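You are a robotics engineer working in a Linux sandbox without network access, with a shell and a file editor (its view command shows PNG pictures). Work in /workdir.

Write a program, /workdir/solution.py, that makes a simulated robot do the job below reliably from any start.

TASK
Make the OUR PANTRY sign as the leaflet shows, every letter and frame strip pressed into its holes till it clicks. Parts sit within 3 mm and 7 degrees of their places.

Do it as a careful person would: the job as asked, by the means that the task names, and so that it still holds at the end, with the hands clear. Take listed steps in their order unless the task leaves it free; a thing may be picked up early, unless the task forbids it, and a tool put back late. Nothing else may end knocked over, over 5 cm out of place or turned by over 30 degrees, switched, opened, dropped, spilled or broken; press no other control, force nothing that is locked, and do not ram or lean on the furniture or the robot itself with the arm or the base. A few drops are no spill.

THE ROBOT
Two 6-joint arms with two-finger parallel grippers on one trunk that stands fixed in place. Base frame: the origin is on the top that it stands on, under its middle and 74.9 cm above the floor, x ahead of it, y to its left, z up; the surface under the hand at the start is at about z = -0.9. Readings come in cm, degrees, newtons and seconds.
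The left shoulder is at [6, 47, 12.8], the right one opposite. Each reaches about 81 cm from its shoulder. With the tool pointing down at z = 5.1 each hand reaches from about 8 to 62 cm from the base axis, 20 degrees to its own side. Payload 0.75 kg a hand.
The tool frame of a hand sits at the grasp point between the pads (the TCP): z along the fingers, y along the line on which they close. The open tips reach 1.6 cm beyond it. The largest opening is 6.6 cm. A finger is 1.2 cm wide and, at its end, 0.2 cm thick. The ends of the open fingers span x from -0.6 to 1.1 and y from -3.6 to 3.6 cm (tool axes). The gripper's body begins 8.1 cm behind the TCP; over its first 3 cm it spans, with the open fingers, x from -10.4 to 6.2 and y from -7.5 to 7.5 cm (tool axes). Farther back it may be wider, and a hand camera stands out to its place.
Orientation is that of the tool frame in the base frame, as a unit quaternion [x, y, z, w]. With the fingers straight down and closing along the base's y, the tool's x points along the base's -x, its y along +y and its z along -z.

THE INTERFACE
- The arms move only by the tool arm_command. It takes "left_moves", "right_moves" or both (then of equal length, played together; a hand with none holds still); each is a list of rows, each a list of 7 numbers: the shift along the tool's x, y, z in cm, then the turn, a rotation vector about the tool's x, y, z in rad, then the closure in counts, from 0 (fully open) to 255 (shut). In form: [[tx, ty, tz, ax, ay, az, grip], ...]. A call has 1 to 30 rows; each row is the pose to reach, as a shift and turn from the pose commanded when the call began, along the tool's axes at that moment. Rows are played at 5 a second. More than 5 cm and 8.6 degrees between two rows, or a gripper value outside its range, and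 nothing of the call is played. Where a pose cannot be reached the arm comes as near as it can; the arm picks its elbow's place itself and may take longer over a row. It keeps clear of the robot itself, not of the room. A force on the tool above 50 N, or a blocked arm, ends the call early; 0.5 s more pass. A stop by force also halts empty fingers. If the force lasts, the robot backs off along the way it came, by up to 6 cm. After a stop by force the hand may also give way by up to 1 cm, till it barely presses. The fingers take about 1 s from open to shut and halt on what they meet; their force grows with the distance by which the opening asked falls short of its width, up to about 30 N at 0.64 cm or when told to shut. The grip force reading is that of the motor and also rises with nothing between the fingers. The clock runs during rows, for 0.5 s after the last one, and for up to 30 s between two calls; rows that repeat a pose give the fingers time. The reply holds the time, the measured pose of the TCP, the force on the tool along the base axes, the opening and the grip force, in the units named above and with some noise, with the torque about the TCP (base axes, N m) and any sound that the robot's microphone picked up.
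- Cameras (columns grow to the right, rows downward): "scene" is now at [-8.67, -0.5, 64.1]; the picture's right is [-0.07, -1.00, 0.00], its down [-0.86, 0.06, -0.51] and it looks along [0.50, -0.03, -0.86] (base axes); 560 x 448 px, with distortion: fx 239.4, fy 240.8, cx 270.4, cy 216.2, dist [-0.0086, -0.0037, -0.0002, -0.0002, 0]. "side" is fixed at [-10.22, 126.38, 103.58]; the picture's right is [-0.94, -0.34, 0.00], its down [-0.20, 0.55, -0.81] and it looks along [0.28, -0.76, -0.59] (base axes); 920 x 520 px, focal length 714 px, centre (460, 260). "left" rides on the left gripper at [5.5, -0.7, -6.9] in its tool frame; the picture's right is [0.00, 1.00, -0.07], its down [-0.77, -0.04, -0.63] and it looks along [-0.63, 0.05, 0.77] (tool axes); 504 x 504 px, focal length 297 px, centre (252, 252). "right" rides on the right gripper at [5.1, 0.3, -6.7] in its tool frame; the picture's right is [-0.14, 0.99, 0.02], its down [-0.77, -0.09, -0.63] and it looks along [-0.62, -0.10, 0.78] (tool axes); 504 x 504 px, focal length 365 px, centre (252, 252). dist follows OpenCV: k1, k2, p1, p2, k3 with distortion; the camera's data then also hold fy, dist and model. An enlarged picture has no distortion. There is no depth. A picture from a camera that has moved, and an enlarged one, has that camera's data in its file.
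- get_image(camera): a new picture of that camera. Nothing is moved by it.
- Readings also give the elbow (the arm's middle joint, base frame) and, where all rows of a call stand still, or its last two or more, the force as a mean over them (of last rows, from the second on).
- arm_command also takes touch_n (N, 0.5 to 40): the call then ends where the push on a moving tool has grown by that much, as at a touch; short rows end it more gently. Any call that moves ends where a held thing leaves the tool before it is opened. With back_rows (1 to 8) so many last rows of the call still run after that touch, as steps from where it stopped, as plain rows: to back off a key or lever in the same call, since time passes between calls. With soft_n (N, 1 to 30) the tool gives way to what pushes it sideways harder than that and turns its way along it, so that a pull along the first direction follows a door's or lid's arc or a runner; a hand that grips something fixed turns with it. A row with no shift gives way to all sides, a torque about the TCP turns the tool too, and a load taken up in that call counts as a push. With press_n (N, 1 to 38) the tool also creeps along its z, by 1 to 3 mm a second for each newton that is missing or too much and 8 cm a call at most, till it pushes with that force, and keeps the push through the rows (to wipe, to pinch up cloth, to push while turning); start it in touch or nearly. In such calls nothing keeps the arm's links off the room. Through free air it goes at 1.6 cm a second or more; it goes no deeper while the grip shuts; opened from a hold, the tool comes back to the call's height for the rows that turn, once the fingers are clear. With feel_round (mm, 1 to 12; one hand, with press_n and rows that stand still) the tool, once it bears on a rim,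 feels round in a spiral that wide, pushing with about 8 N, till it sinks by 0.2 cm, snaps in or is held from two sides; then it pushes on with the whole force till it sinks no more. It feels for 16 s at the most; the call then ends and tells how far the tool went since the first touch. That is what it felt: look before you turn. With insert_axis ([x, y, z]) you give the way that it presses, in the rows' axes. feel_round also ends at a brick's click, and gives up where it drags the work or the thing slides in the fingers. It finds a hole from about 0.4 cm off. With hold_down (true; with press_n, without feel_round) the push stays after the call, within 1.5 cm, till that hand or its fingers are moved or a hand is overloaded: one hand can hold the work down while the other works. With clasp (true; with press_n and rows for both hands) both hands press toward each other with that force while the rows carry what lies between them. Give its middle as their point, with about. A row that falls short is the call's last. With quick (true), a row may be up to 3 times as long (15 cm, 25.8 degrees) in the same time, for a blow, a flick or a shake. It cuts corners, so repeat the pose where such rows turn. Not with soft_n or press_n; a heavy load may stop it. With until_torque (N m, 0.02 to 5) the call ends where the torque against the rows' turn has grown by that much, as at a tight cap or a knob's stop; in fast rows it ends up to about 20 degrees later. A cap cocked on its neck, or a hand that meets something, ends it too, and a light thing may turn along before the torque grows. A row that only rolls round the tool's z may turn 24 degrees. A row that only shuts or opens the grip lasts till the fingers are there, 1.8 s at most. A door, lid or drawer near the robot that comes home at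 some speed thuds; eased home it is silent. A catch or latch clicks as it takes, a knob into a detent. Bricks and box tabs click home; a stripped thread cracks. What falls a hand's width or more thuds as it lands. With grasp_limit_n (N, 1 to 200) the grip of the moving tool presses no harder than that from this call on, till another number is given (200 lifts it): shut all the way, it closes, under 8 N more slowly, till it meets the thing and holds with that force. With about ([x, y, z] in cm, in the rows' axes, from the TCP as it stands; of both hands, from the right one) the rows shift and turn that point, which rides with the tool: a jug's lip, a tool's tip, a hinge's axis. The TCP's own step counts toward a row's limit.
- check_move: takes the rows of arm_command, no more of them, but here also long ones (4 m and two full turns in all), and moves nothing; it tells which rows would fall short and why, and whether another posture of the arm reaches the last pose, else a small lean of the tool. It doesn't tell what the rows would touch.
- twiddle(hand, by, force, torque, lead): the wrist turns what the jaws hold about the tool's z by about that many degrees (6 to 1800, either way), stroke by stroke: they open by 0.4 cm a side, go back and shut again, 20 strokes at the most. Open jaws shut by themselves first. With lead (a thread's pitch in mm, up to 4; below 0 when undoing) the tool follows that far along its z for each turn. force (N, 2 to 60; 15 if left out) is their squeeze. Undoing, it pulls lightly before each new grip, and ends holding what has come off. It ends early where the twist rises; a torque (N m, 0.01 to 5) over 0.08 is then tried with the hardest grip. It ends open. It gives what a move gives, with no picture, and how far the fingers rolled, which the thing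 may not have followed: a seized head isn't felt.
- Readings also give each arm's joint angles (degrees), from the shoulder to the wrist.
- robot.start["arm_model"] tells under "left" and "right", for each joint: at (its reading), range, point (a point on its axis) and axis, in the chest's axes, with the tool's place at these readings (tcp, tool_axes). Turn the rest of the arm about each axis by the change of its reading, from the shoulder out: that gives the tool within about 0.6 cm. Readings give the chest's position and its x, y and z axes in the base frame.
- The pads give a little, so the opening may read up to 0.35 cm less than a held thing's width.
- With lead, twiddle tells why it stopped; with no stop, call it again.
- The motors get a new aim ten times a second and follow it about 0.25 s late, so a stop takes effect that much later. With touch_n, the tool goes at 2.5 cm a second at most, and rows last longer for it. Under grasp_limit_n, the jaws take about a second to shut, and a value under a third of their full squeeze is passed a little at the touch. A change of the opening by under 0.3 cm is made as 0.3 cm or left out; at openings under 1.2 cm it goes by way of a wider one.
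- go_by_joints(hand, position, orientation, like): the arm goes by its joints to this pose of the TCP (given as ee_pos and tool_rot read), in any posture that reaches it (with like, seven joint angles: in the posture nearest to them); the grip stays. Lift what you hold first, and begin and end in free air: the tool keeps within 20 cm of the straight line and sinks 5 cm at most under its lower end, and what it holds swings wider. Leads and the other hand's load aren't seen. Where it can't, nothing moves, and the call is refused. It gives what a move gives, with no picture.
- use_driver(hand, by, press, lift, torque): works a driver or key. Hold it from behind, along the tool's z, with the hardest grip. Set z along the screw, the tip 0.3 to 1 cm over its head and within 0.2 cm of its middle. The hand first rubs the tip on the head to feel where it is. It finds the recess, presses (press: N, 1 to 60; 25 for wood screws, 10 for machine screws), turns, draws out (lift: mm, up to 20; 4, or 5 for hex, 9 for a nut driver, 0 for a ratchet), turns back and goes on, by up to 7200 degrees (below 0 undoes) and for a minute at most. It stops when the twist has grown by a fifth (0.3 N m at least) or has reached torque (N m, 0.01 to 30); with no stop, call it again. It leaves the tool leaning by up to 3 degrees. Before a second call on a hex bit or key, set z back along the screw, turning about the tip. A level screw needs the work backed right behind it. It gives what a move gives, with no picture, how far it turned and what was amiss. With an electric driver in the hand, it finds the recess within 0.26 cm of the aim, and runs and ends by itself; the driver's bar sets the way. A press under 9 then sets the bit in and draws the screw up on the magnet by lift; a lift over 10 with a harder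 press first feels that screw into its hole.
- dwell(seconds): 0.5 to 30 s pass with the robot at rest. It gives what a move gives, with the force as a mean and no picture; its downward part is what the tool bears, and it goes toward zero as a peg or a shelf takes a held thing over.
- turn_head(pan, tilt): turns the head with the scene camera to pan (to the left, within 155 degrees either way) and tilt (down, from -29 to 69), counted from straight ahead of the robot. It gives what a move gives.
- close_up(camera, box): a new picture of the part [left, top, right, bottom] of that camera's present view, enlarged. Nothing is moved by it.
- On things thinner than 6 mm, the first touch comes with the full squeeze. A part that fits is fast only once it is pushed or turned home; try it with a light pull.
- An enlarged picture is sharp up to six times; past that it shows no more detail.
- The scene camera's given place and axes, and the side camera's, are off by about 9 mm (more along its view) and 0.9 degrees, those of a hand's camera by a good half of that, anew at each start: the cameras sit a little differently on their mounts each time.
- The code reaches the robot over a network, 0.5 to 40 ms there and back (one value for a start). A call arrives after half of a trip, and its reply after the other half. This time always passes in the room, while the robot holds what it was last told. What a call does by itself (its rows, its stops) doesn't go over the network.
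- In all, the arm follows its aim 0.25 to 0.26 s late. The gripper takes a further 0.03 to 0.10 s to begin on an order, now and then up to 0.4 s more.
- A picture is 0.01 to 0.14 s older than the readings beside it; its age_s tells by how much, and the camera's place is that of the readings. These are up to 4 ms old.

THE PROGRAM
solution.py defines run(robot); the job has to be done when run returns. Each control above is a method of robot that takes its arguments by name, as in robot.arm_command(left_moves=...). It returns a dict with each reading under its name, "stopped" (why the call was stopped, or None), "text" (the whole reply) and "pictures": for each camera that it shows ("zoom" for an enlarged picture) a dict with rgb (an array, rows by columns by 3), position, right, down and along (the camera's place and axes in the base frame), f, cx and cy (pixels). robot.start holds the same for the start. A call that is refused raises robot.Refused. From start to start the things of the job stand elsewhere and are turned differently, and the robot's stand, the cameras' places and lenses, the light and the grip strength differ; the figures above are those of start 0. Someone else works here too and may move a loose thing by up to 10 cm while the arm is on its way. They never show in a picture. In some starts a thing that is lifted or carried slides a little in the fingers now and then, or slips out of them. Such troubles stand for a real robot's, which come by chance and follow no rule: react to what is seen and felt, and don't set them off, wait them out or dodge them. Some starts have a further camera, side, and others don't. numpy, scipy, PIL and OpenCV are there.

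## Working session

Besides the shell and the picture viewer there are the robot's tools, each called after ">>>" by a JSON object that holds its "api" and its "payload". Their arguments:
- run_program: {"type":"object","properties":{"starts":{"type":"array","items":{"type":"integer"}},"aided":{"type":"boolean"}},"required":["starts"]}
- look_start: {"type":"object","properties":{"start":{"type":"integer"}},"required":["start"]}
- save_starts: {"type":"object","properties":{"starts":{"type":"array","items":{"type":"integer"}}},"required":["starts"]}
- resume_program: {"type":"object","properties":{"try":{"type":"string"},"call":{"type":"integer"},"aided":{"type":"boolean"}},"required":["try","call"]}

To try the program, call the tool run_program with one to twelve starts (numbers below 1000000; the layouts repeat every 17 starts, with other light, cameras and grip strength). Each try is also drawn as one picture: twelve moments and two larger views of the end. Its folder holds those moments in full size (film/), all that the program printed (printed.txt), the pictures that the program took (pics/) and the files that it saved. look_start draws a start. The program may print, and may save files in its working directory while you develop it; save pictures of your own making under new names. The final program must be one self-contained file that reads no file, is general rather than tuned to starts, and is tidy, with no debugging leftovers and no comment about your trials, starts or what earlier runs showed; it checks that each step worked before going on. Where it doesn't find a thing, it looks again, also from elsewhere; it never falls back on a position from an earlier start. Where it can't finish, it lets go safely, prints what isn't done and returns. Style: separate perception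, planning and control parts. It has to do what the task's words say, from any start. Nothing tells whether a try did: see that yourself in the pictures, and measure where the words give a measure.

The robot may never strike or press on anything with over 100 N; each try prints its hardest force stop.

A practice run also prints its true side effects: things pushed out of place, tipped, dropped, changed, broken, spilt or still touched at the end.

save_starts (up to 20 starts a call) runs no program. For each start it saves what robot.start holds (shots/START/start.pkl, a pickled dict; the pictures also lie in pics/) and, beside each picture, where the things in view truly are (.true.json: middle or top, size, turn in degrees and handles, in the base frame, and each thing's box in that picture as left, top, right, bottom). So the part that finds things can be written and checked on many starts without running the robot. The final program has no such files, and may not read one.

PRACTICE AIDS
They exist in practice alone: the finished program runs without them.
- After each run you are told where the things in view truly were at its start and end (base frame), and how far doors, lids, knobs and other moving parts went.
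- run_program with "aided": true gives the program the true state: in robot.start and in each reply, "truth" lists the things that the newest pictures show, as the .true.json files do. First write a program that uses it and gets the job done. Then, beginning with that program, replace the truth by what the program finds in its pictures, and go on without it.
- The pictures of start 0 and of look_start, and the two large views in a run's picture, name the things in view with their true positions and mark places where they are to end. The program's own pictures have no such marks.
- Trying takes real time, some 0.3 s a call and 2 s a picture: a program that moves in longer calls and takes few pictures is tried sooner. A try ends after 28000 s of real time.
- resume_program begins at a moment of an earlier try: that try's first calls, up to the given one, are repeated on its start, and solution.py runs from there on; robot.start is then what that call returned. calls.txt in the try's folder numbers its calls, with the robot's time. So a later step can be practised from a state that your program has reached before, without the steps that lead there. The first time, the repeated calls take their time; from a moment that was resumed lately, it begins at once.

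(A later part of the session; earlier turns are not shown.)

```bash
cd /workdir && sed -n '/^# Control/,$p' solution.py | head -420
```

```text
# Control
# ======================================================================================

ROW_TIME = 0.2


class Link:
    """The robot, with its latest readings and a count of the clicks heard."""

    def __init__(self, robot):
        self.robot, self.readings, self.clicks = robot, robot.start, 0

    def call(self, name, **arguments):
        try:
            reply = getattr(self.robot, name)(**arguments)
        except self.robot.Refused as refusal:
            raise Setback(f'{name} was refused: {refusal}') from refusal
        heard = ' '.join(line for line in reply['text'].splitlines() if line.startswith('heard'))
        self.clicks += heard.count('snap') + heard.count('click')
        if 'left_ee_pos' in reply:
            self.readings = reply
        return reply


class Lag:
    """Learns how far each soft joint comes to rest from its command, by its load and its heading."""

    SAG = np.array([0, 1.3, 0.45, 0.35, 0.35, 0]) * DEG
    FRICTION = np.array([0.11, 0.7, 0.42, 0.17, 0.18, 0.2]) * DEG
    SCATTER = np.array([0.08, 0.13, 0.14, 0.12, 0.13, 0.12]) * DEG

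    def __init__(self):
        self.weights = np.column_stack([self.SAG, -self.FRICTION, np.zeros((6, 2))])
        spread = np.column_stack([self.SAG * 0.5, np.outer(self.FRICTION, [0.4, 0.3, 0.3])])
        self.covariance = np.array([np.diag(row ** 2) for row in spread])

    @staticmethod
    def _features(load, heading):
        return np.column_stack([load, heading, heading * abs(load), np.ones(6)])

    def expected(self, load, heading):
        return (self.weights * self._features(load, heading)).sum(axis=1)

    def learn(self, load, heading, miss, travel):
        features = self._features(load, heading)
        for joint in np.flatnonzero(heading):
            covariance, row = self.covariance[joint], features[joint]
            covariance += np.diag([0, 1, 0, 1]) * (self.FRICTION[joint] * (0.04 + min(travel / 200, 0.1))) ** 2
            gain = covariance @ row / (row @ covariance @ row + self.SCATTER[joint] ** 2)
            self.weights[joint] += gain * np.clip(miss[joint], -DEG, DEG)
            covariance -= np.outer(gain, row @ covariance)


class Arm:
    """Moves one arm along paths of joint readings, making up for its sag and friction."""

    DEAD_BAND = np.array([0.06, 0.1, 0.08, 0.12, 0.12, 0.15]) * DEG  # a joint nearer its aim is left alone
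    GIVE = np.array([0.15, 0.15, 0.2, 0.6, 0.6, 0.6]) * DEG / 100  # for each N cm

    def __init__(self, link, kinematics):
        self.link, self.kinematics, self.hand = link, kinematics, kinematics.hand
        self.lag, self.opening = Lag(), FULL_GAP
        self._lose_track()

    @property
    def q(self):
        return self.kinematics.joints_in(self.link.readings)

    @property
    def pose(self):
        return self.kinematics.tool_pose(self.q)

    @property
    def gap(self):
        return self.link.readings[self.hand + '_finger_gap']

    @property
    def force(self):
        readings = self.link.readings
        return np.array(readings.get(self.hand + '_mean force', readings[self.hand + '_force']))

    def joints_for(self, pose):
        q = self.kinematics.joints_for(pose, 2 * DEG)
        if q is None:
            raise Setback(f'a pose is out of reach of the {self.hand} hand')
        return q

    def _lose_track(self):
        self.aim, self.tracked = self.q, False
        self.command = self.kinematics.forward(self.aim)

    def jump(self, q):
        """Goes through free air by the robot's own planner, which also fixes the commanded pose."""
        pose = self.kinematics.forward(q - self.lag.expected(self.kinematics.load(q), np.zeros(6)))
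        reply = self.link.call('go_by_joints', hand=self.hand, position=pose[:3, 3].tolist(),
                               orientation=Rotation.from_matrix(pose[:3, :3]).as_quat().tolist())
        self.command, self.aim, self.tracked = pose, q, True
        self._check(reply)

    def _check(self, reply):
        if reply['stopped'] or 'out of reach' in reply['text']:
            self._lose_track()
            raise Setback(f'the {self.hand} arm stopped: {reply["stopped"] or "out of reach"}')

    def _play(self, targets):
        """Plays commanded poses, one a row."""
        grip = float(np.clip(255 * (1 - self.opening / FULL_GAP), 0, 255))
        poses = []
        for pose in targets:
            last = poses[-1] if poses else self.command
            step = difference(pose, last)
            count = int(max(norm(step[:3]) / 4.5, norm(step[3:]) / (7.5 * DEG))) + 1
            poses += [nudged(last, step * (k + 1) / count) for k in range(count)]
        while poses:
            steps = [to_vector(inv(self.command) @ pose) for pose in poses[:30]]
            steps = list(itertools.takewhile(lambda step: norm(step[3:]) < 2.6, steps))
            reply = self.link.call('arm_command', **{self.hand + '_moves': [[*step.tolist(), grip] for step in steps]})
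            self.command, poses = poses[len(steps) - 1], poses[len(steps):]
            self._check(reply)

    def follow(self, path, free=True, push=0.0, rest=1):
        """Follows joint readings row by row; push is added to the commands. In free air it learns its lag."""
        load, reached, heading, commands = self.kinematics.load, self.q, np.zeros(6), []
        travel = 40 * abs(path[-1] - reached)[:5].max()
        for q in path:
            heading = np.where(abs(q - reached) > self.DEAD_BAND, np.sign(q - reached), heading)
            reached = np.where((q - reached) * heading > 0, q, reached)
            commands.append(self.kinematics.forward(q + push - self.lag.expected(load(q), heading)))
        self.aim = path[-1]
        self._play(commands + commands[-1:] * rest)
        if free:
            self.lag.learn(load(self.aim), heading, self.q - self.aim, travel)

    @staticmethod
    def _eased(rows):
        """Shares of a way that takes so many rows at full speed, with a gentle start and end."""
        count = int(np.ceil(rows + min(2 * rows, 1.9)))
        speeds = np.minimum(np.minimum(np.arange(1, count + 1) / 2, np.arange(count, 0, -1) ** 1.5 / 5), 1)
        return np.cumsum(speeds) / speeds.sum()

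    def travel(self, way, speed):
        """Runs through a list of joint readings at an even pace."""
        poses = [self.kinematics.forward(q) for q in way]
        steps = [difference(*pair) for pair in zip(poses[1:], poses)]
        marks = np.cumsum([0] + [max(norm(step[:3]) / speed, norm(step[3:]) / 0.62, 1e-3) for step in steps])
        times = self._eased(marks[-1] / ROW_TIME) * marks[-1]
        self.follow(np.column_stack([np.interp(times, marks, angles) for angles in np.transpose(way)]))

    def glide(self, pose, speed=8.0, **options):
        """Takes the tool to a true pose along a straight line."""
        start = self.kinematics.tool_pose(self.aim)
        step = difference(pose, start)
        rows = max(norm(step[:3]), norm(step[3:]) * 20, 1e-3) / speed / ROW_TIME
        self.follow([self.joints_for(nudged(start, share * step)) for share in self._eased(rows)], **options)

    def shift(self, step):
        self.glide(shifted(self.kinematics.tool_pose(self.aim), step), speed=5, free=False)

    def miss(self, pose, points):
        """How far points that ride with the tool are from where they would be with the tool at the pose."""
        return transform(self.pose, points) - transform(pose, points)

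    def home_in(self, pose, points, tolerance, axis=UP):
        """Comes to a pose along an axis in free air, and corrects till the points are on their line."""
        self.glide(shifted(pose, axis * 0.6), speed=5)
        for back in (0.25, 0.15, 0.1, 0.05, 0, 0):
            self.glide(shifted(pose, axis * back), speed=3)
            if norm(np.cross(self.miss(pose, points), axis), axis=1).max() < tolerance:
                break

    def set_opening(self, opening):
        self.opening = min(opening, FULL_GAP)
        self._play([self.command] * 2)

    def press(self, point, limit, slide):
        """Presses straight down on a point, harder and harder till a click, and tells whether one came.
        It gives up at the limit of force, or when the tool has sunk by the slide."""
        start, clicks = self.pose, self.link.clicks
        q = self.joints_for(shifted(start, -0.2 * UP))
        force = 7.0
        while self.link.clicks == clicks and force < 1.5 * limit:
            self.follow([q], free=False, push=-force * self.GIVE * self.kinematics.jacobian(q, point)[2], rest=2)
            if norm(self.force) > limit - 2 or start[2, 3] - self.pose[2, 3] > slide:
                break
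            force += np.clip((limit - norm(self.force)) / 2, 3, 7)
        self.follow([self.q], free=False)
        return self.link.clicks > clicks


def slide_between(arm, goal, load):
    """Lowers a strip that only just fits between two others: one end first, up against its neighbour."""
    ends = transform(load.pose, load.shape.corners)
    height = load.shape.height

    def tool(along, up, pitch):
        return goal @ make_pose(rot_y(pitch * DEG), (along, 0, up)) @ inv(load.pose)

    arm.home_in(tool(-0.4, height + 0.6, 3.2), ends, 0.2)
    for step in ((-0.4, height + 0.05, 3.2), (0.1, height, 3.2), (0.2, height - 0.15, 2), (0.15, height - 0.5, 0)):
        arm.glide(tool(*step), speed=2, free=False)
    arm.glide(tool(0, load.shape.peg_length + 0.2, 0), speed=2, free=False)


def feel_for_holes(arm, goal, load, height, radius):
    """Circles a held part round its goal and twists it to and fro, while its pegs bear lightly on the sign."""
    lever = norm(np.diff(load.shape.pegs, axis=0))
    path = []
    for angle in np.linspace(0, 4 * np.pi, 21)[1:]:
        reach = radius * min(angle / 2, 1, (4 * np.pi - angle) / 2)
        step = make_pose(rot_z(reach / lever * np.sin(1.5 * angle)), at_height(reach * rot_z(angle)[:, 0], height))
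        path.append(arm.joints_for(goal @ step @ inv(load.pose)))
    for stretch in np.array_split(path, 4):
        arm.follow(stretch, free=False, rest=0)
        yield


def lower_pegs(arm, goal, load):
    """Lowers a held part onto its goal, and tells whether its pegs went into their holes.
    A strip has to get deeper than a letter to show this, as it sinks half way with only one peg in."""
    shape, seat, clicks = load.shape, goal @ inv(load.pose), arm.link.clicks
    tips = transform(load.pose, shape.peg_tips)

    def left():
        return arm.miss(seat, tips)[:, 2].mean() * (arm.link.clicks == clicks)

    def descend(heights):
        for height in heights:
            arm.glide(shifted(seat, UP * height), speed=3, free=False)
            if left() > height + (0.42 if left() < shape.peg_length + 0.15 else 1.1):
                break
        return left() < (0.25 if shape.is_strip else 0.36)

    if shape.kind == 'short strip':
        slide_between(arm, goal, load)
    else:
        arm.home_in(shifted(seat, UP * (shape.peg_length + 0.2)), tips, 0.09)
    if descend((0.7, 0.45, 0.2, -0.1)):
        return True
    for radius in (0.25, 0.5):
        if left() < shape.peg_length + 0.6:
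            for _ in feel_for_holes(arm, goal, load, 0.1, radius):
                if left() < 0.42 and descend([-0.1]):
                    return True
            if descend([-0.1]) or left() < 0.36:
                return True
    return False


# ======================================================================================
# The job
# ======================================================================================

HEAD_POSES = ((0, 57), (20, 57), (-20, 57), (0, 45), (0, 68))
PARKING = np.array([26.0, 58.0, 22.0])
ATTEMPTS = 8


@dataclass
class Grip:
    """A part in a hand: the load has its pose in the tool frame, and the origin is where it was taken from."""
    arm: Arm
    hold: Hold
    load: Part
    origin: np.ndarray
    setbacks: int = 0

    @property
    def part(self):
        return Part(self.load.shape, self.arm.pose @ self.load.pose)

    @property
    def firm(self):
        return -0.45 < self.arm.gap - self.hold.width < 0.2

    @property
    def crosswise(self):
        """Whether the opening, less the pads' give, shows that a strip is held by its other two faces."""
        shape = self.load.shape
        other = shape.height + 2 * shape.half_size[1] - self.hold.width
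        return shape.is_strip and abs(self.arm.gap + 0.1 - other) < abs(self.arm.gap + 0.1 - self.hold.width)


class Job:
    def __init__(self, robot):
        self.link = Link(robot)
        self.kinematics = {hand: Kinematics(robot.start, hand) for hand in HANDS}
        self.arms = {hand: Arm(self.link, self.kinematics[hand]) for hand in HANDS}
        self.eyes = Eyes(self.link, self.kinematics)
        self.bench = self.planner = self.grip = None
        self.surveyed = False
        self.unclicked = {}  # slots whose part sits in its holes, with the clicks heard before it went in

    def run(self):
        going = self.persist(self.set_up)
        for _ in range(2):
            while going and self.bench.open_slots:
                going = self.persist(self.install, self.bench.open_slots[0])
            going = going and self.persist(self.check_sign)
            if not going or not self.bench.open_slots:
                break
        self.persist(self.clear_hands)
        left = [slot[0] for slot in (self.bench.open_slots if self.bench else SLOTS)]
        left += [slot[0] + ' (no click)' for slot in self.unclicked]
        print('Not done: ' + ', '.join(left) if left else 'The sign is complete.')

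    def persist(self, step, *arguments):
        """Tries a step again after each setback, a few times, and tells whether it worked."""
        for attempt in range(ATTEMPTS):
            try:
                if attempt:
                    self.recover()
                step(*arguments)
                return True
            except Setback as setback:
                print(f'Setback: {setback}')
        return False

    def recover(self):
        """Gets the hands into free air, and takes nothing on the table for known."""
        self.surveyed = False
        if self.grip:
            self.grip = replace(self.grip, setbacks=self.grip.setbacks + 1) if self.grip.firm else None
        for arm in sorted(self.arms.values(), key=self.carries):
            if not self.carries(arm) and arm.opening < arm.gap + 0.3 < FULL_GAP:
                arm.set_opening(arm.gap + 0.7)
            if self.bench and not self.parked(arm):
                arm.shift(UP * max(self.bench.holder_top + HOVER + 2.5 - arm.pose[2, 3], 0.5))

    def carries(self, arm):
        return self.grip is not None and self.grip.arm is arm

    # ----- moving about -----

    @staticmethod
    def parking(arm):
        return arm.kinematics.inverse(make_pose(DOWN, PARKING * (1, arm.kinematics.side, 1)))

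    def parked(self, arm):
        return abs(arm.aim - self.parking(arm)).max() < 5 * DEG

    def park(self, *hands):
        for arm in map(self.arms.get, hands):
            if not self.parked(arm):
                self.move(arm, self.parking(arm))

    def move(self, arm, q):
        if not arm.tracked:
            arm.jump(arm.aim)
        load = self.grip.load if self.carries(arm) else None
        arm.travel(self.planner.path(arm.hand, arm.aim, q, load), speed=14 if load else 20)
        if load and not self.grip.firm:
            raise Setback(f'the {load.shape.kind} has slipped')

    def clear_hands(self):
        """Lays down what is still held, and takes both hands away from the work."""
        if self.grip:
            self.set_down(self.grip.origin)
        if self.planner:
            self.park(*HANDS)

    # ----- getting to know the place -----

    def set_up(self):
        """Finds the sign and the leaflet, then uses the sign's holes to measure the errors of arms and cameras."""
        for arm in self.arms.values():
            arm.jump(self.parking(arm))
        sight = self.first_sight()
        arms = [self.sight_from_postures(arm) for arm in self.arms.values()]
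        pose, scale, camera, misfit = calibrate(self.bench.sign.pose, self.eyes.overview.stated, [sight], arms)
        if misfit > 1.2:
            raise Setback('the views of the sign do not agree')
        self.eyes.overview.pose = camera
        self.map_bench(pose, scale)

    def first_sight(self):
        height = SIGN_SIZE[2] - 0.6
        for pan, tilt in HEAD_POSES:
            self.eyes.turn_head(pan, tilt)
            for x, y in ((33, -3), (33, 14), (33, -20), (22, -3)):
                view = self.eyes.scene(np.array([x, y, height]), 52)
                sight = sight_sign(view, height, 1.0, least=20)
                if sight:
                    scale = (view.eye[2] - height) / sight.camera[2, 3]
                    pose = view.pose @ inv(make_pose(sight.camera[:3, :3], sight.camera[:3, 3] * scale))
                    pose = make_pose(rot_z(yaw_of(pose)), at_height(pose[:3, 3], height))
                    self.eyes.overview.pose = pose @ make_pose(sight.camera[:3, :3], sight.camera[:3, 3] * scale)
                    self.map_bench(pose, scale)
                    return sight
        raise Setback('the sign is not in sight')

    def map_bench(self, sign_pose, scale):
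        bench, found = Bench(sign_pose, scale), []
        for y, enough in ((0, 0.5), (15, 0.5), (-15, 0.35)):
            found.append(find_leaflet(self.eyes.scene(np.array([52, y, 0]), 75), bench.sign, bench.table))
            bench.leaflet = max(found, key=lambda each: each.score)
            if bench.leaflet.score > enough:
                self.bench, self.planner = bench, Planner(bench, self.kinematics)
                return
        raise Setback('the leaflet is not in sight')

    def sight_from_postures(self, arm):
        kinematics, views, sights = arm.kinematics, [], []
        camera = View(self.link.robot.start['pictures'][arm.hand], kinematics.mount)
        for hull in finger_hulls(FULL_GAP, 0.2):
            camera.cover(hull)
        arm.opening = FULL_GAP
        for posture in self.planner.calibration_postures(arm.hand, camera, 9):
            self.move(arm, posture)
            view, q = self.eyes.hand(arm.hand)
            views.append(view)
            sights.append((q, sight_sign(view, self.bench.sign.pose[2, 3], self.bench.scale)))
        self.park(arm.hand)
        sights = [(q, sight) for q, sight in sights if sight]
        if len(sights) < 6:
            raise Setback(f'the {arm.hand} camera saw too little of the sign')
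        return kinematics, sights, find_finger_ends(views, FULL_GAP, kinematics.stated_mount)

    def find_sign(self):
        """Looks for the sign anew, with the empty hands out of the way."""
        self.park(*(hand for hand, arm in self.arms.items() if not self.carries(arm)))
```

```bash
cd /workdir && sed -n '/^# Control/,$p' solution.py | tail -n +421
```

```text
        sign, found = self.bench.sign, []
        for width, turn, enough in ((56, 40, 0.75), (80, 180, 0.55)):
            view = self.eyes.scene(sign.middle, width)
            found.append(find_body(view, sign.shape, sign.pose, width / 4, turn))
            seen = max(found, key=lambda each: each.score)
            if seen.score > enough:
                sign.pose = seen.pose
                return view
        raise Setback('the sign is not in sight')

    def survey(self):
        """Finds the sign and the loose parts from the head; the hands look for the next part if it is still lacking."""
        bench, kind = self.bench, self.bench.open_slots[0][0]
        middle = self.find_sign()
        left, right = (self.eyes.scene(np.array([27, y, bench.table]), 56) for y in (30, -30))
        tiles = [(view, (x, y), 13) for x in (19, 43) for view, y in
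                 ((left, 44), (left, 20), (middle, 0), (right, -20), (right, -44))]
        before, bench.loose = bench.loose, []
        take_stock(bench, tiles)
        bench.presume(before)
        if bench.lacking[kind] and bench.shapes[kind].is_letter:
            self.find_stray(bench.shapes[kind], tiles)
        for x, y in grid((32, 16, 46), (0, 20, -20, 38, -38)):
            if not any(part.shape.kind == kind for part in bench.loose):
                views = self.look_from(np.array([x, y, bench.table]), [UP], 30)
                take_stock(bench, [(view, (x, y), 12) for view in views])
        bench.holder_marks += [replace(part) for part in bench.loose]
        self.surveyed = True

    def find_stray(self, shape, tiles):
        """Takes a closer look at the likeliest places of a fallen letter."""
        for _ in range(3):
            guess = stray_letter(self.bench, shape, tiles)
            if guess and self.inspect(guess):
                self.bench.loose.append(guess)
                return

    def inspect(self, part):
        """Measures from several sides how a part lies, and tells whether it is there."""
        turns = np.radians((90, 270) if part.shape.is_strip else (0, 90, 180, 270)) + yaw_of(part.pose)
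        views = self.look_from(part.middle, [unit(UP + 0.5 * rot_z(turn)[:, 0]) for turn in turns], 22)
        if len(views) < len(turns):
            views += self.look_from(part.middle, [UP, unit(np.array([-0.7, 0, 1]))], 22)
        seen = (strip_from_sides if part.shape.is_strip else letter_from_sides)(part, views, self.bench)
        part.inspected, part.other_roll = True, seen.other_roll
        return self.confirm(part, seen, 0.58 if part.shape.is_strip else 0.52)

    def confirm(self, part, seen, least):
        """Takes over what a closer look has shown of a part, and tells whether it is there."""
        if seen.score < least:
            self.bench.mirages.append(part)
            return False
        part.pose, part.score = seen.pose, seen.score
        return True

    def look_from(self, point, directions, distance):
        """Pictures of a point from these directions, each taken with the nearer hand that gets there."""
        views = {}
        for hand in sorted(HANDS, key=lambda hand: -SIDES[hand] * point[1]):
            for index, direction in enumerate(directions):
                q = None if index in views else self.planner.viewpoint(hand, point, direction, distance)
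                if q is not None:
                    self.park(other_hand(hand))
                    self.arms[hand].opening = FULL_GAP
                    self.move(self.arms[hand], q)
                    views[index] = self.eyes.hand(hand)[0]
                    views[index].slack = 0.08
        return list(views.values())

    def check_sign(self):
        """Looks whether every part is in its place, and opens the slots of those that are not."""
        self.find_sign()
        view, seated = self.eyes.scene(self.bench.sign.middle, 44), self.bench.seated
        for slot, part in zip(list(self.bench.sign.shape.seated), seated):
            if support(part, [view], seated) < 0.2:
                self.reopen(slot)

    def reopen(self, slot):
        """Takes the part in a slot for a loose one again."""
        self.bench.loose.append(self.bench.part_in(slot))
        self.bench.unseat(slot)
        self.unclicked.pop(slot, None)
        self.surveyed = False

    # ----- one part -----

    def install(self, slot):
        if slot not in self.unclicked:
            self.bring(slot)
        pegs = self.bench.shapes[slot[0]].pegs
        for share in (0.5, 0.3, 0.7):
            if self.link.clicks == self.unclicked[slot]:
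                self.press_from_above(slot, pegs[0] + share * (pegs[1] - pegs[0]))
        if self.link.clicks == self.unclicked[slot]:
            self.reopen(slot)
            raise Setback(f'the {slot[0]} does not click')
        del self.unclicked[slot]

    def bring(self, slot):
        for _ in range(6):
            route = self.planner.route(self.grip.part, slot, self.grip.hold) if self.grip else self.pick_up(slot)
            if route is None or self.grip.setbacks > 1:
                self.grip.hold.cost += 2
                self.set_down(self.grip.origin)
            elif route.action in ('set down', 'tip over'):
                self.set_down(route.target)
                self.surveyed &= route.action == 'set down'
            elif route.action == 'hand over':
                self.hand_over(route.target, route.next_hold)
            elif self.insert(slot, route.target):
                return
        raise Setback(f'the {slot[0]} does not get to its place')

    def hover(self, hold, part):
        """Brings the open hand above its hold on a part, and gives the picture from there."""
        arm = self.arms[hold.hand]
        self.park(other_hand(arm.hand))
        arm.opening = FULL_GAP
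        self.move(arm, arm.joints_for(shifted(part.pose @ hold.tool, UP * (HOVER + 0.8))))
        return self.eyes.hand(arm.hand)[0]

    def approach(self, slot):
        """Brings a hand over the part for a slot, and measures the part with that hand's camera."""
        if not self.surveyed:
            self.survey()
        for _ in range(4):
            for part in list(self.bench.loose):
                doubtful = part.shape.is_strip or part.score < 0.7 or self.bench.in_the_way(part)
                if part.shape.kind == slot[0] and doubtful and not (part.inspected or self.inspect(part)):
                    self.bench.loose.remove(part)
                    self.surveyed = False
            part, route = self.planner.choose(slot)
            view, others = self.hover(route.hold, part), self.bench.others(part)
            seen = fit_part(part, (0.3, 0.3, 0.02, 0.1, 0.1, 2), [view], others)
            change = difference(seen.pose, part.pose)
            if not part.inspected and (seen.score < 0.7 or shows_pegs(seen, view)):
                part.score = 0.0
            elif not self.confirm(part, seen, 0.4):
                raise Setback(f'the {slot[0]} has moved')
            elif norm(change[:3]) < 0.6 and norm(change[3:]) < 8 * DEG:
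                return part, route, self.planner.finger_play(route.hold, part, others)
        raise Setback(f'the {slot[0]} does not look the same twice')

    def pick_up(self, slot):
        for _ in range(3):
            part, route, play = self.approach(slot)
            self.grip = self.take_hold(part, route.hold, max(play, 0.2))
            if not self.grip.crosswise:
                break
            self.let_go(route.hold, part)
            part.pose, part.other_roll = rolled(part, part.other_roll).pose, -part.other_roll
        else:
            raise Setback(f'it is not clear how the {slot[0]} lies')
        self.bench.loose.remove(part)
        self.grip.arm.shift(UP * self.planner.rise_to_clear(part))
        if not self.grip.firm:
            raise Setback(f'the {slot[0]} did not come along')
        return route

    def take_hold(self, part, hold, play):
        """Slides the fingers round a part and shuts them. A hold that fails is shunned after."""
        arm, tool = self.arms[hold.hand], part.pose @ hold.tool
        arm.opening, axis = min(hold.width + 2 * play, FULL_GAP), -tool[:3, 2]
        ends = on_fingers(FINGER_END, arm.opening)
        arm.home_in(shifted(tool, axis * 1.7 / max(axis[2], 0.7)), ends, play / 2, axis)
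        for back in (0.9, 0.45, 0.15, 0, 0, 0):
            arm.glide(shifted(tool, axis * back), speed=4, free=False)
            miss = arm.miss(tool, ends).mean(axis=0)
            if miss @ axis > back + 0.4:
                hold.cost += 1.5
                arm.glide(shifted(tool, axis * 3), free=False)
                raise Setback(f'the fingers met something on their way to the {part.shape.kind}')
            if norm(miss) < 0.13:
                break
        arm.set_opening(0)
        grip = Grip(arm, hold, Part(part.shape, between_fingers(inv(arm.pose) @ part.pose, hold)), part.pose)
        if not grip.firm:
            hold.cost += 1.5
            arm.set_opening(max(hold.width, arm.gap) + 2 * play)
            arm.glide(shifted(tool, axis * 3), free=False)
            raise Setback(f'the fingers did not get the {part.shape.kind}')
        return grip

    def measure_load(self, q, views):
        grip = self.grip
        load = pose_in_hand(grip.load, grip.hold, grip.arm.kinematics.tool_pose(q), views)
        if load.score > 0.4:
            grip.load = load

    def carry_over(self, pose, height):
        arm = self.grip.arm
        self.park(other_hand(arm.hand))
        self.move(arm, arm.joints_for(shifted(pose @ inv(self.grip.load.pose), UP * height)))

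    def let_go(self, hold, part):
        """Opens the fingers as far as the part's neighbours allow, draws them back and lifts the hand."""
        arm, self.grip = self.arms[hold.hand], None
        arm.set_opening(hold.width + 2 * max(self.planner.finger_play(hold, part, self.bench.others(part)), 0.25))
        back = -2 * arm.pose[:3, 2]
        arm.shift(back)
        arm.shift(UP * (self.planner.rise_to_clear(part) - back[2]))

    def set_down(self, pose):
        arm = self.grip.arm
        self.carry_over(pose, self.planner.rise_to_clear(Part(self.grip.load.shape, pose)))
        view, q = self.eyes.hand(arm.hand)
        self.measure_load(q, [view])
        tool = pose @ inv(self.grip.load.pose)
        arm.home_in(shifted(tool, UP), [FINGER_END], 0.12)
        for above in (0.6, 0.25, 0):
            arm.glide(shifted(tool, UP * above), speed=3, free=False)
            if arm.miss(tool, FINGER_END)[2] > above + 0.3:
                break
        self.bench.loose.append(self.grip.part)
        self.let_go(self.grip.hold, self.bench.loose[-1])

    def hand_over(self, pose, hold):
        """Holds the part out in the air, and has the other hand take it."""
        giver, taker = self.grip.arm, self.arms[hold.hand]
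        self.carry_over(pose, 0)
        tool = self.grip.part.pose @ hold.tool
        taker.opening = FULL_GAP
        self.move(taker, taker.joints_for(stand_off(taker.hand, tool)))
        taker.glide(shifted(tool, -4 * tool[:3, 2]))
        (across, _), (view, q) = self.eyes.hand(taker.hand), self.eyes.hand(giver.hand)
        across.slack = 0.1
        self.measure_load(q, [view, across])
        try:
            grip = self.take_hold(self.grip.part, hold, 0.8)
            giver.set_opening(self.grip.hold.width + 1.6)
            self.grip = replace(grip, origin=self.grip.origin)
        finally:
            empty, tool = (taker, tool) if self.carries(giver) else (giver, giver.pose)
            empty.glide(shifted(tool, -4 * tool[:3, 2]), free=False)
            empty.glide(stand_off(empty.hand, tool), speed=14)

    def sight_seat(self, place):
        """Measures the sign and the held part. Gives the part's seat (a pose on the sign) where the arm has to
        put it, or None if the sign is not where it was."""
        sign, held = self.bench.sign, self.grip.part
        view, q = self.eyes.hand(self.grip.arm.hand)
        scene = self.eyes.scene((sign.middle + held.middle) / 2, 42)
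        true = fit_part(sign, (1, 1, 0.01, 0.01, 0.01, 3), [scene], [held], reach=0.7)
        seen = fit_part(true, (0.3, 0.3, 0.05, 0.1, 0.1, 1), [view], [held])
        if true.score < 0.6:
            return None
        sign.pose, seen = true.pose, seen if seen.score > 0.5 else true
        scene.pose = seen.pose @ inv(true.pose) @ scene.pose
        self.measure_load(q, [view] if held.shape.is_letter else [view, scene])
        return seen.pose @ place

    def insert(self, slot, goal):
        """Puts the held part into its holes, presses it as it is held, and lets go.
        False if the sign has moved meanwhile."""
        arm, shape = self.grip.arm, self.grip.load.shape
        place, clicks = inv(self.bench.sign.pose) @ goal, self.link.clicks
        for _ in range(4):
            self.carry_over(self.bench.sign.pose @ place, HOVER)
            seat = self.sight_seat(place)
            if seat is None:
                self.find_sign()
                return False
            if lower_pegs(arm, seat, self.grip.load):
                break
            arm.shift(UP * (HOVER - 1))
        else:
            raise Setback(f'the pegs of the {shape.kind} do not find their holes')
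        hold, self.grip, self.unclicked[slot] = self.grip.hold, None, clicks
        self.bench.seat(slot)
        if self.link.clicks == clicks:
            arm.press(transform(arm.pose, FINGER_END), limit=30, slide=0.25)
        self.let_go(hold, Part(shape, self.bench.sign.pose @ place))
        return True

    def press_from_above(self, slot, point):
        """Looks whether the part is still in its holes, and presses on a point of it with the finger ends."""
        if not self.surveyed:
            self.find_sign()
        part = self.bench.part_in(slot)
        hold = self.planner.press(part, point, min(HANDS, key=lambda hand: self.parked(self.arms[hand])))
        if hold is None:
            raise Setback(f'no hand can press on the {slot[0]}')
        arm = self.arms[hold.hand]
        seen = fit_part(part, (0.3, 0.3, 0.1, 1, 1, 2), [self.hover(hold, part)], self.bench.others(part))
        first, second = transform(seen.pose, part.shape.pegs) - transform(part.pose, part.shape.pegs)
        if seen.score < 0.35 or norm(seen.middle - part.middle) > 0.6 or norm(first - second) > 0.45:
            self.reopen(slot)
            raise Setback(f'the {slot[0]} is not in its holes')
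        tool, arm.opening = seen.pose @ hold.tool, hold.width
        arm.home_in(shifted(tool, UP * 0.5), [FINGER_END], 0.15)
        arm.glide(shifted(tool, UP * -0.1), speed=2, free=False)
        arm.press(transform(tool, FINGER_END), limit=44, slide=0.8)
        arm.shift(UP * (HOVER - 1))


def run(robot):
    Job(robot).run()
```

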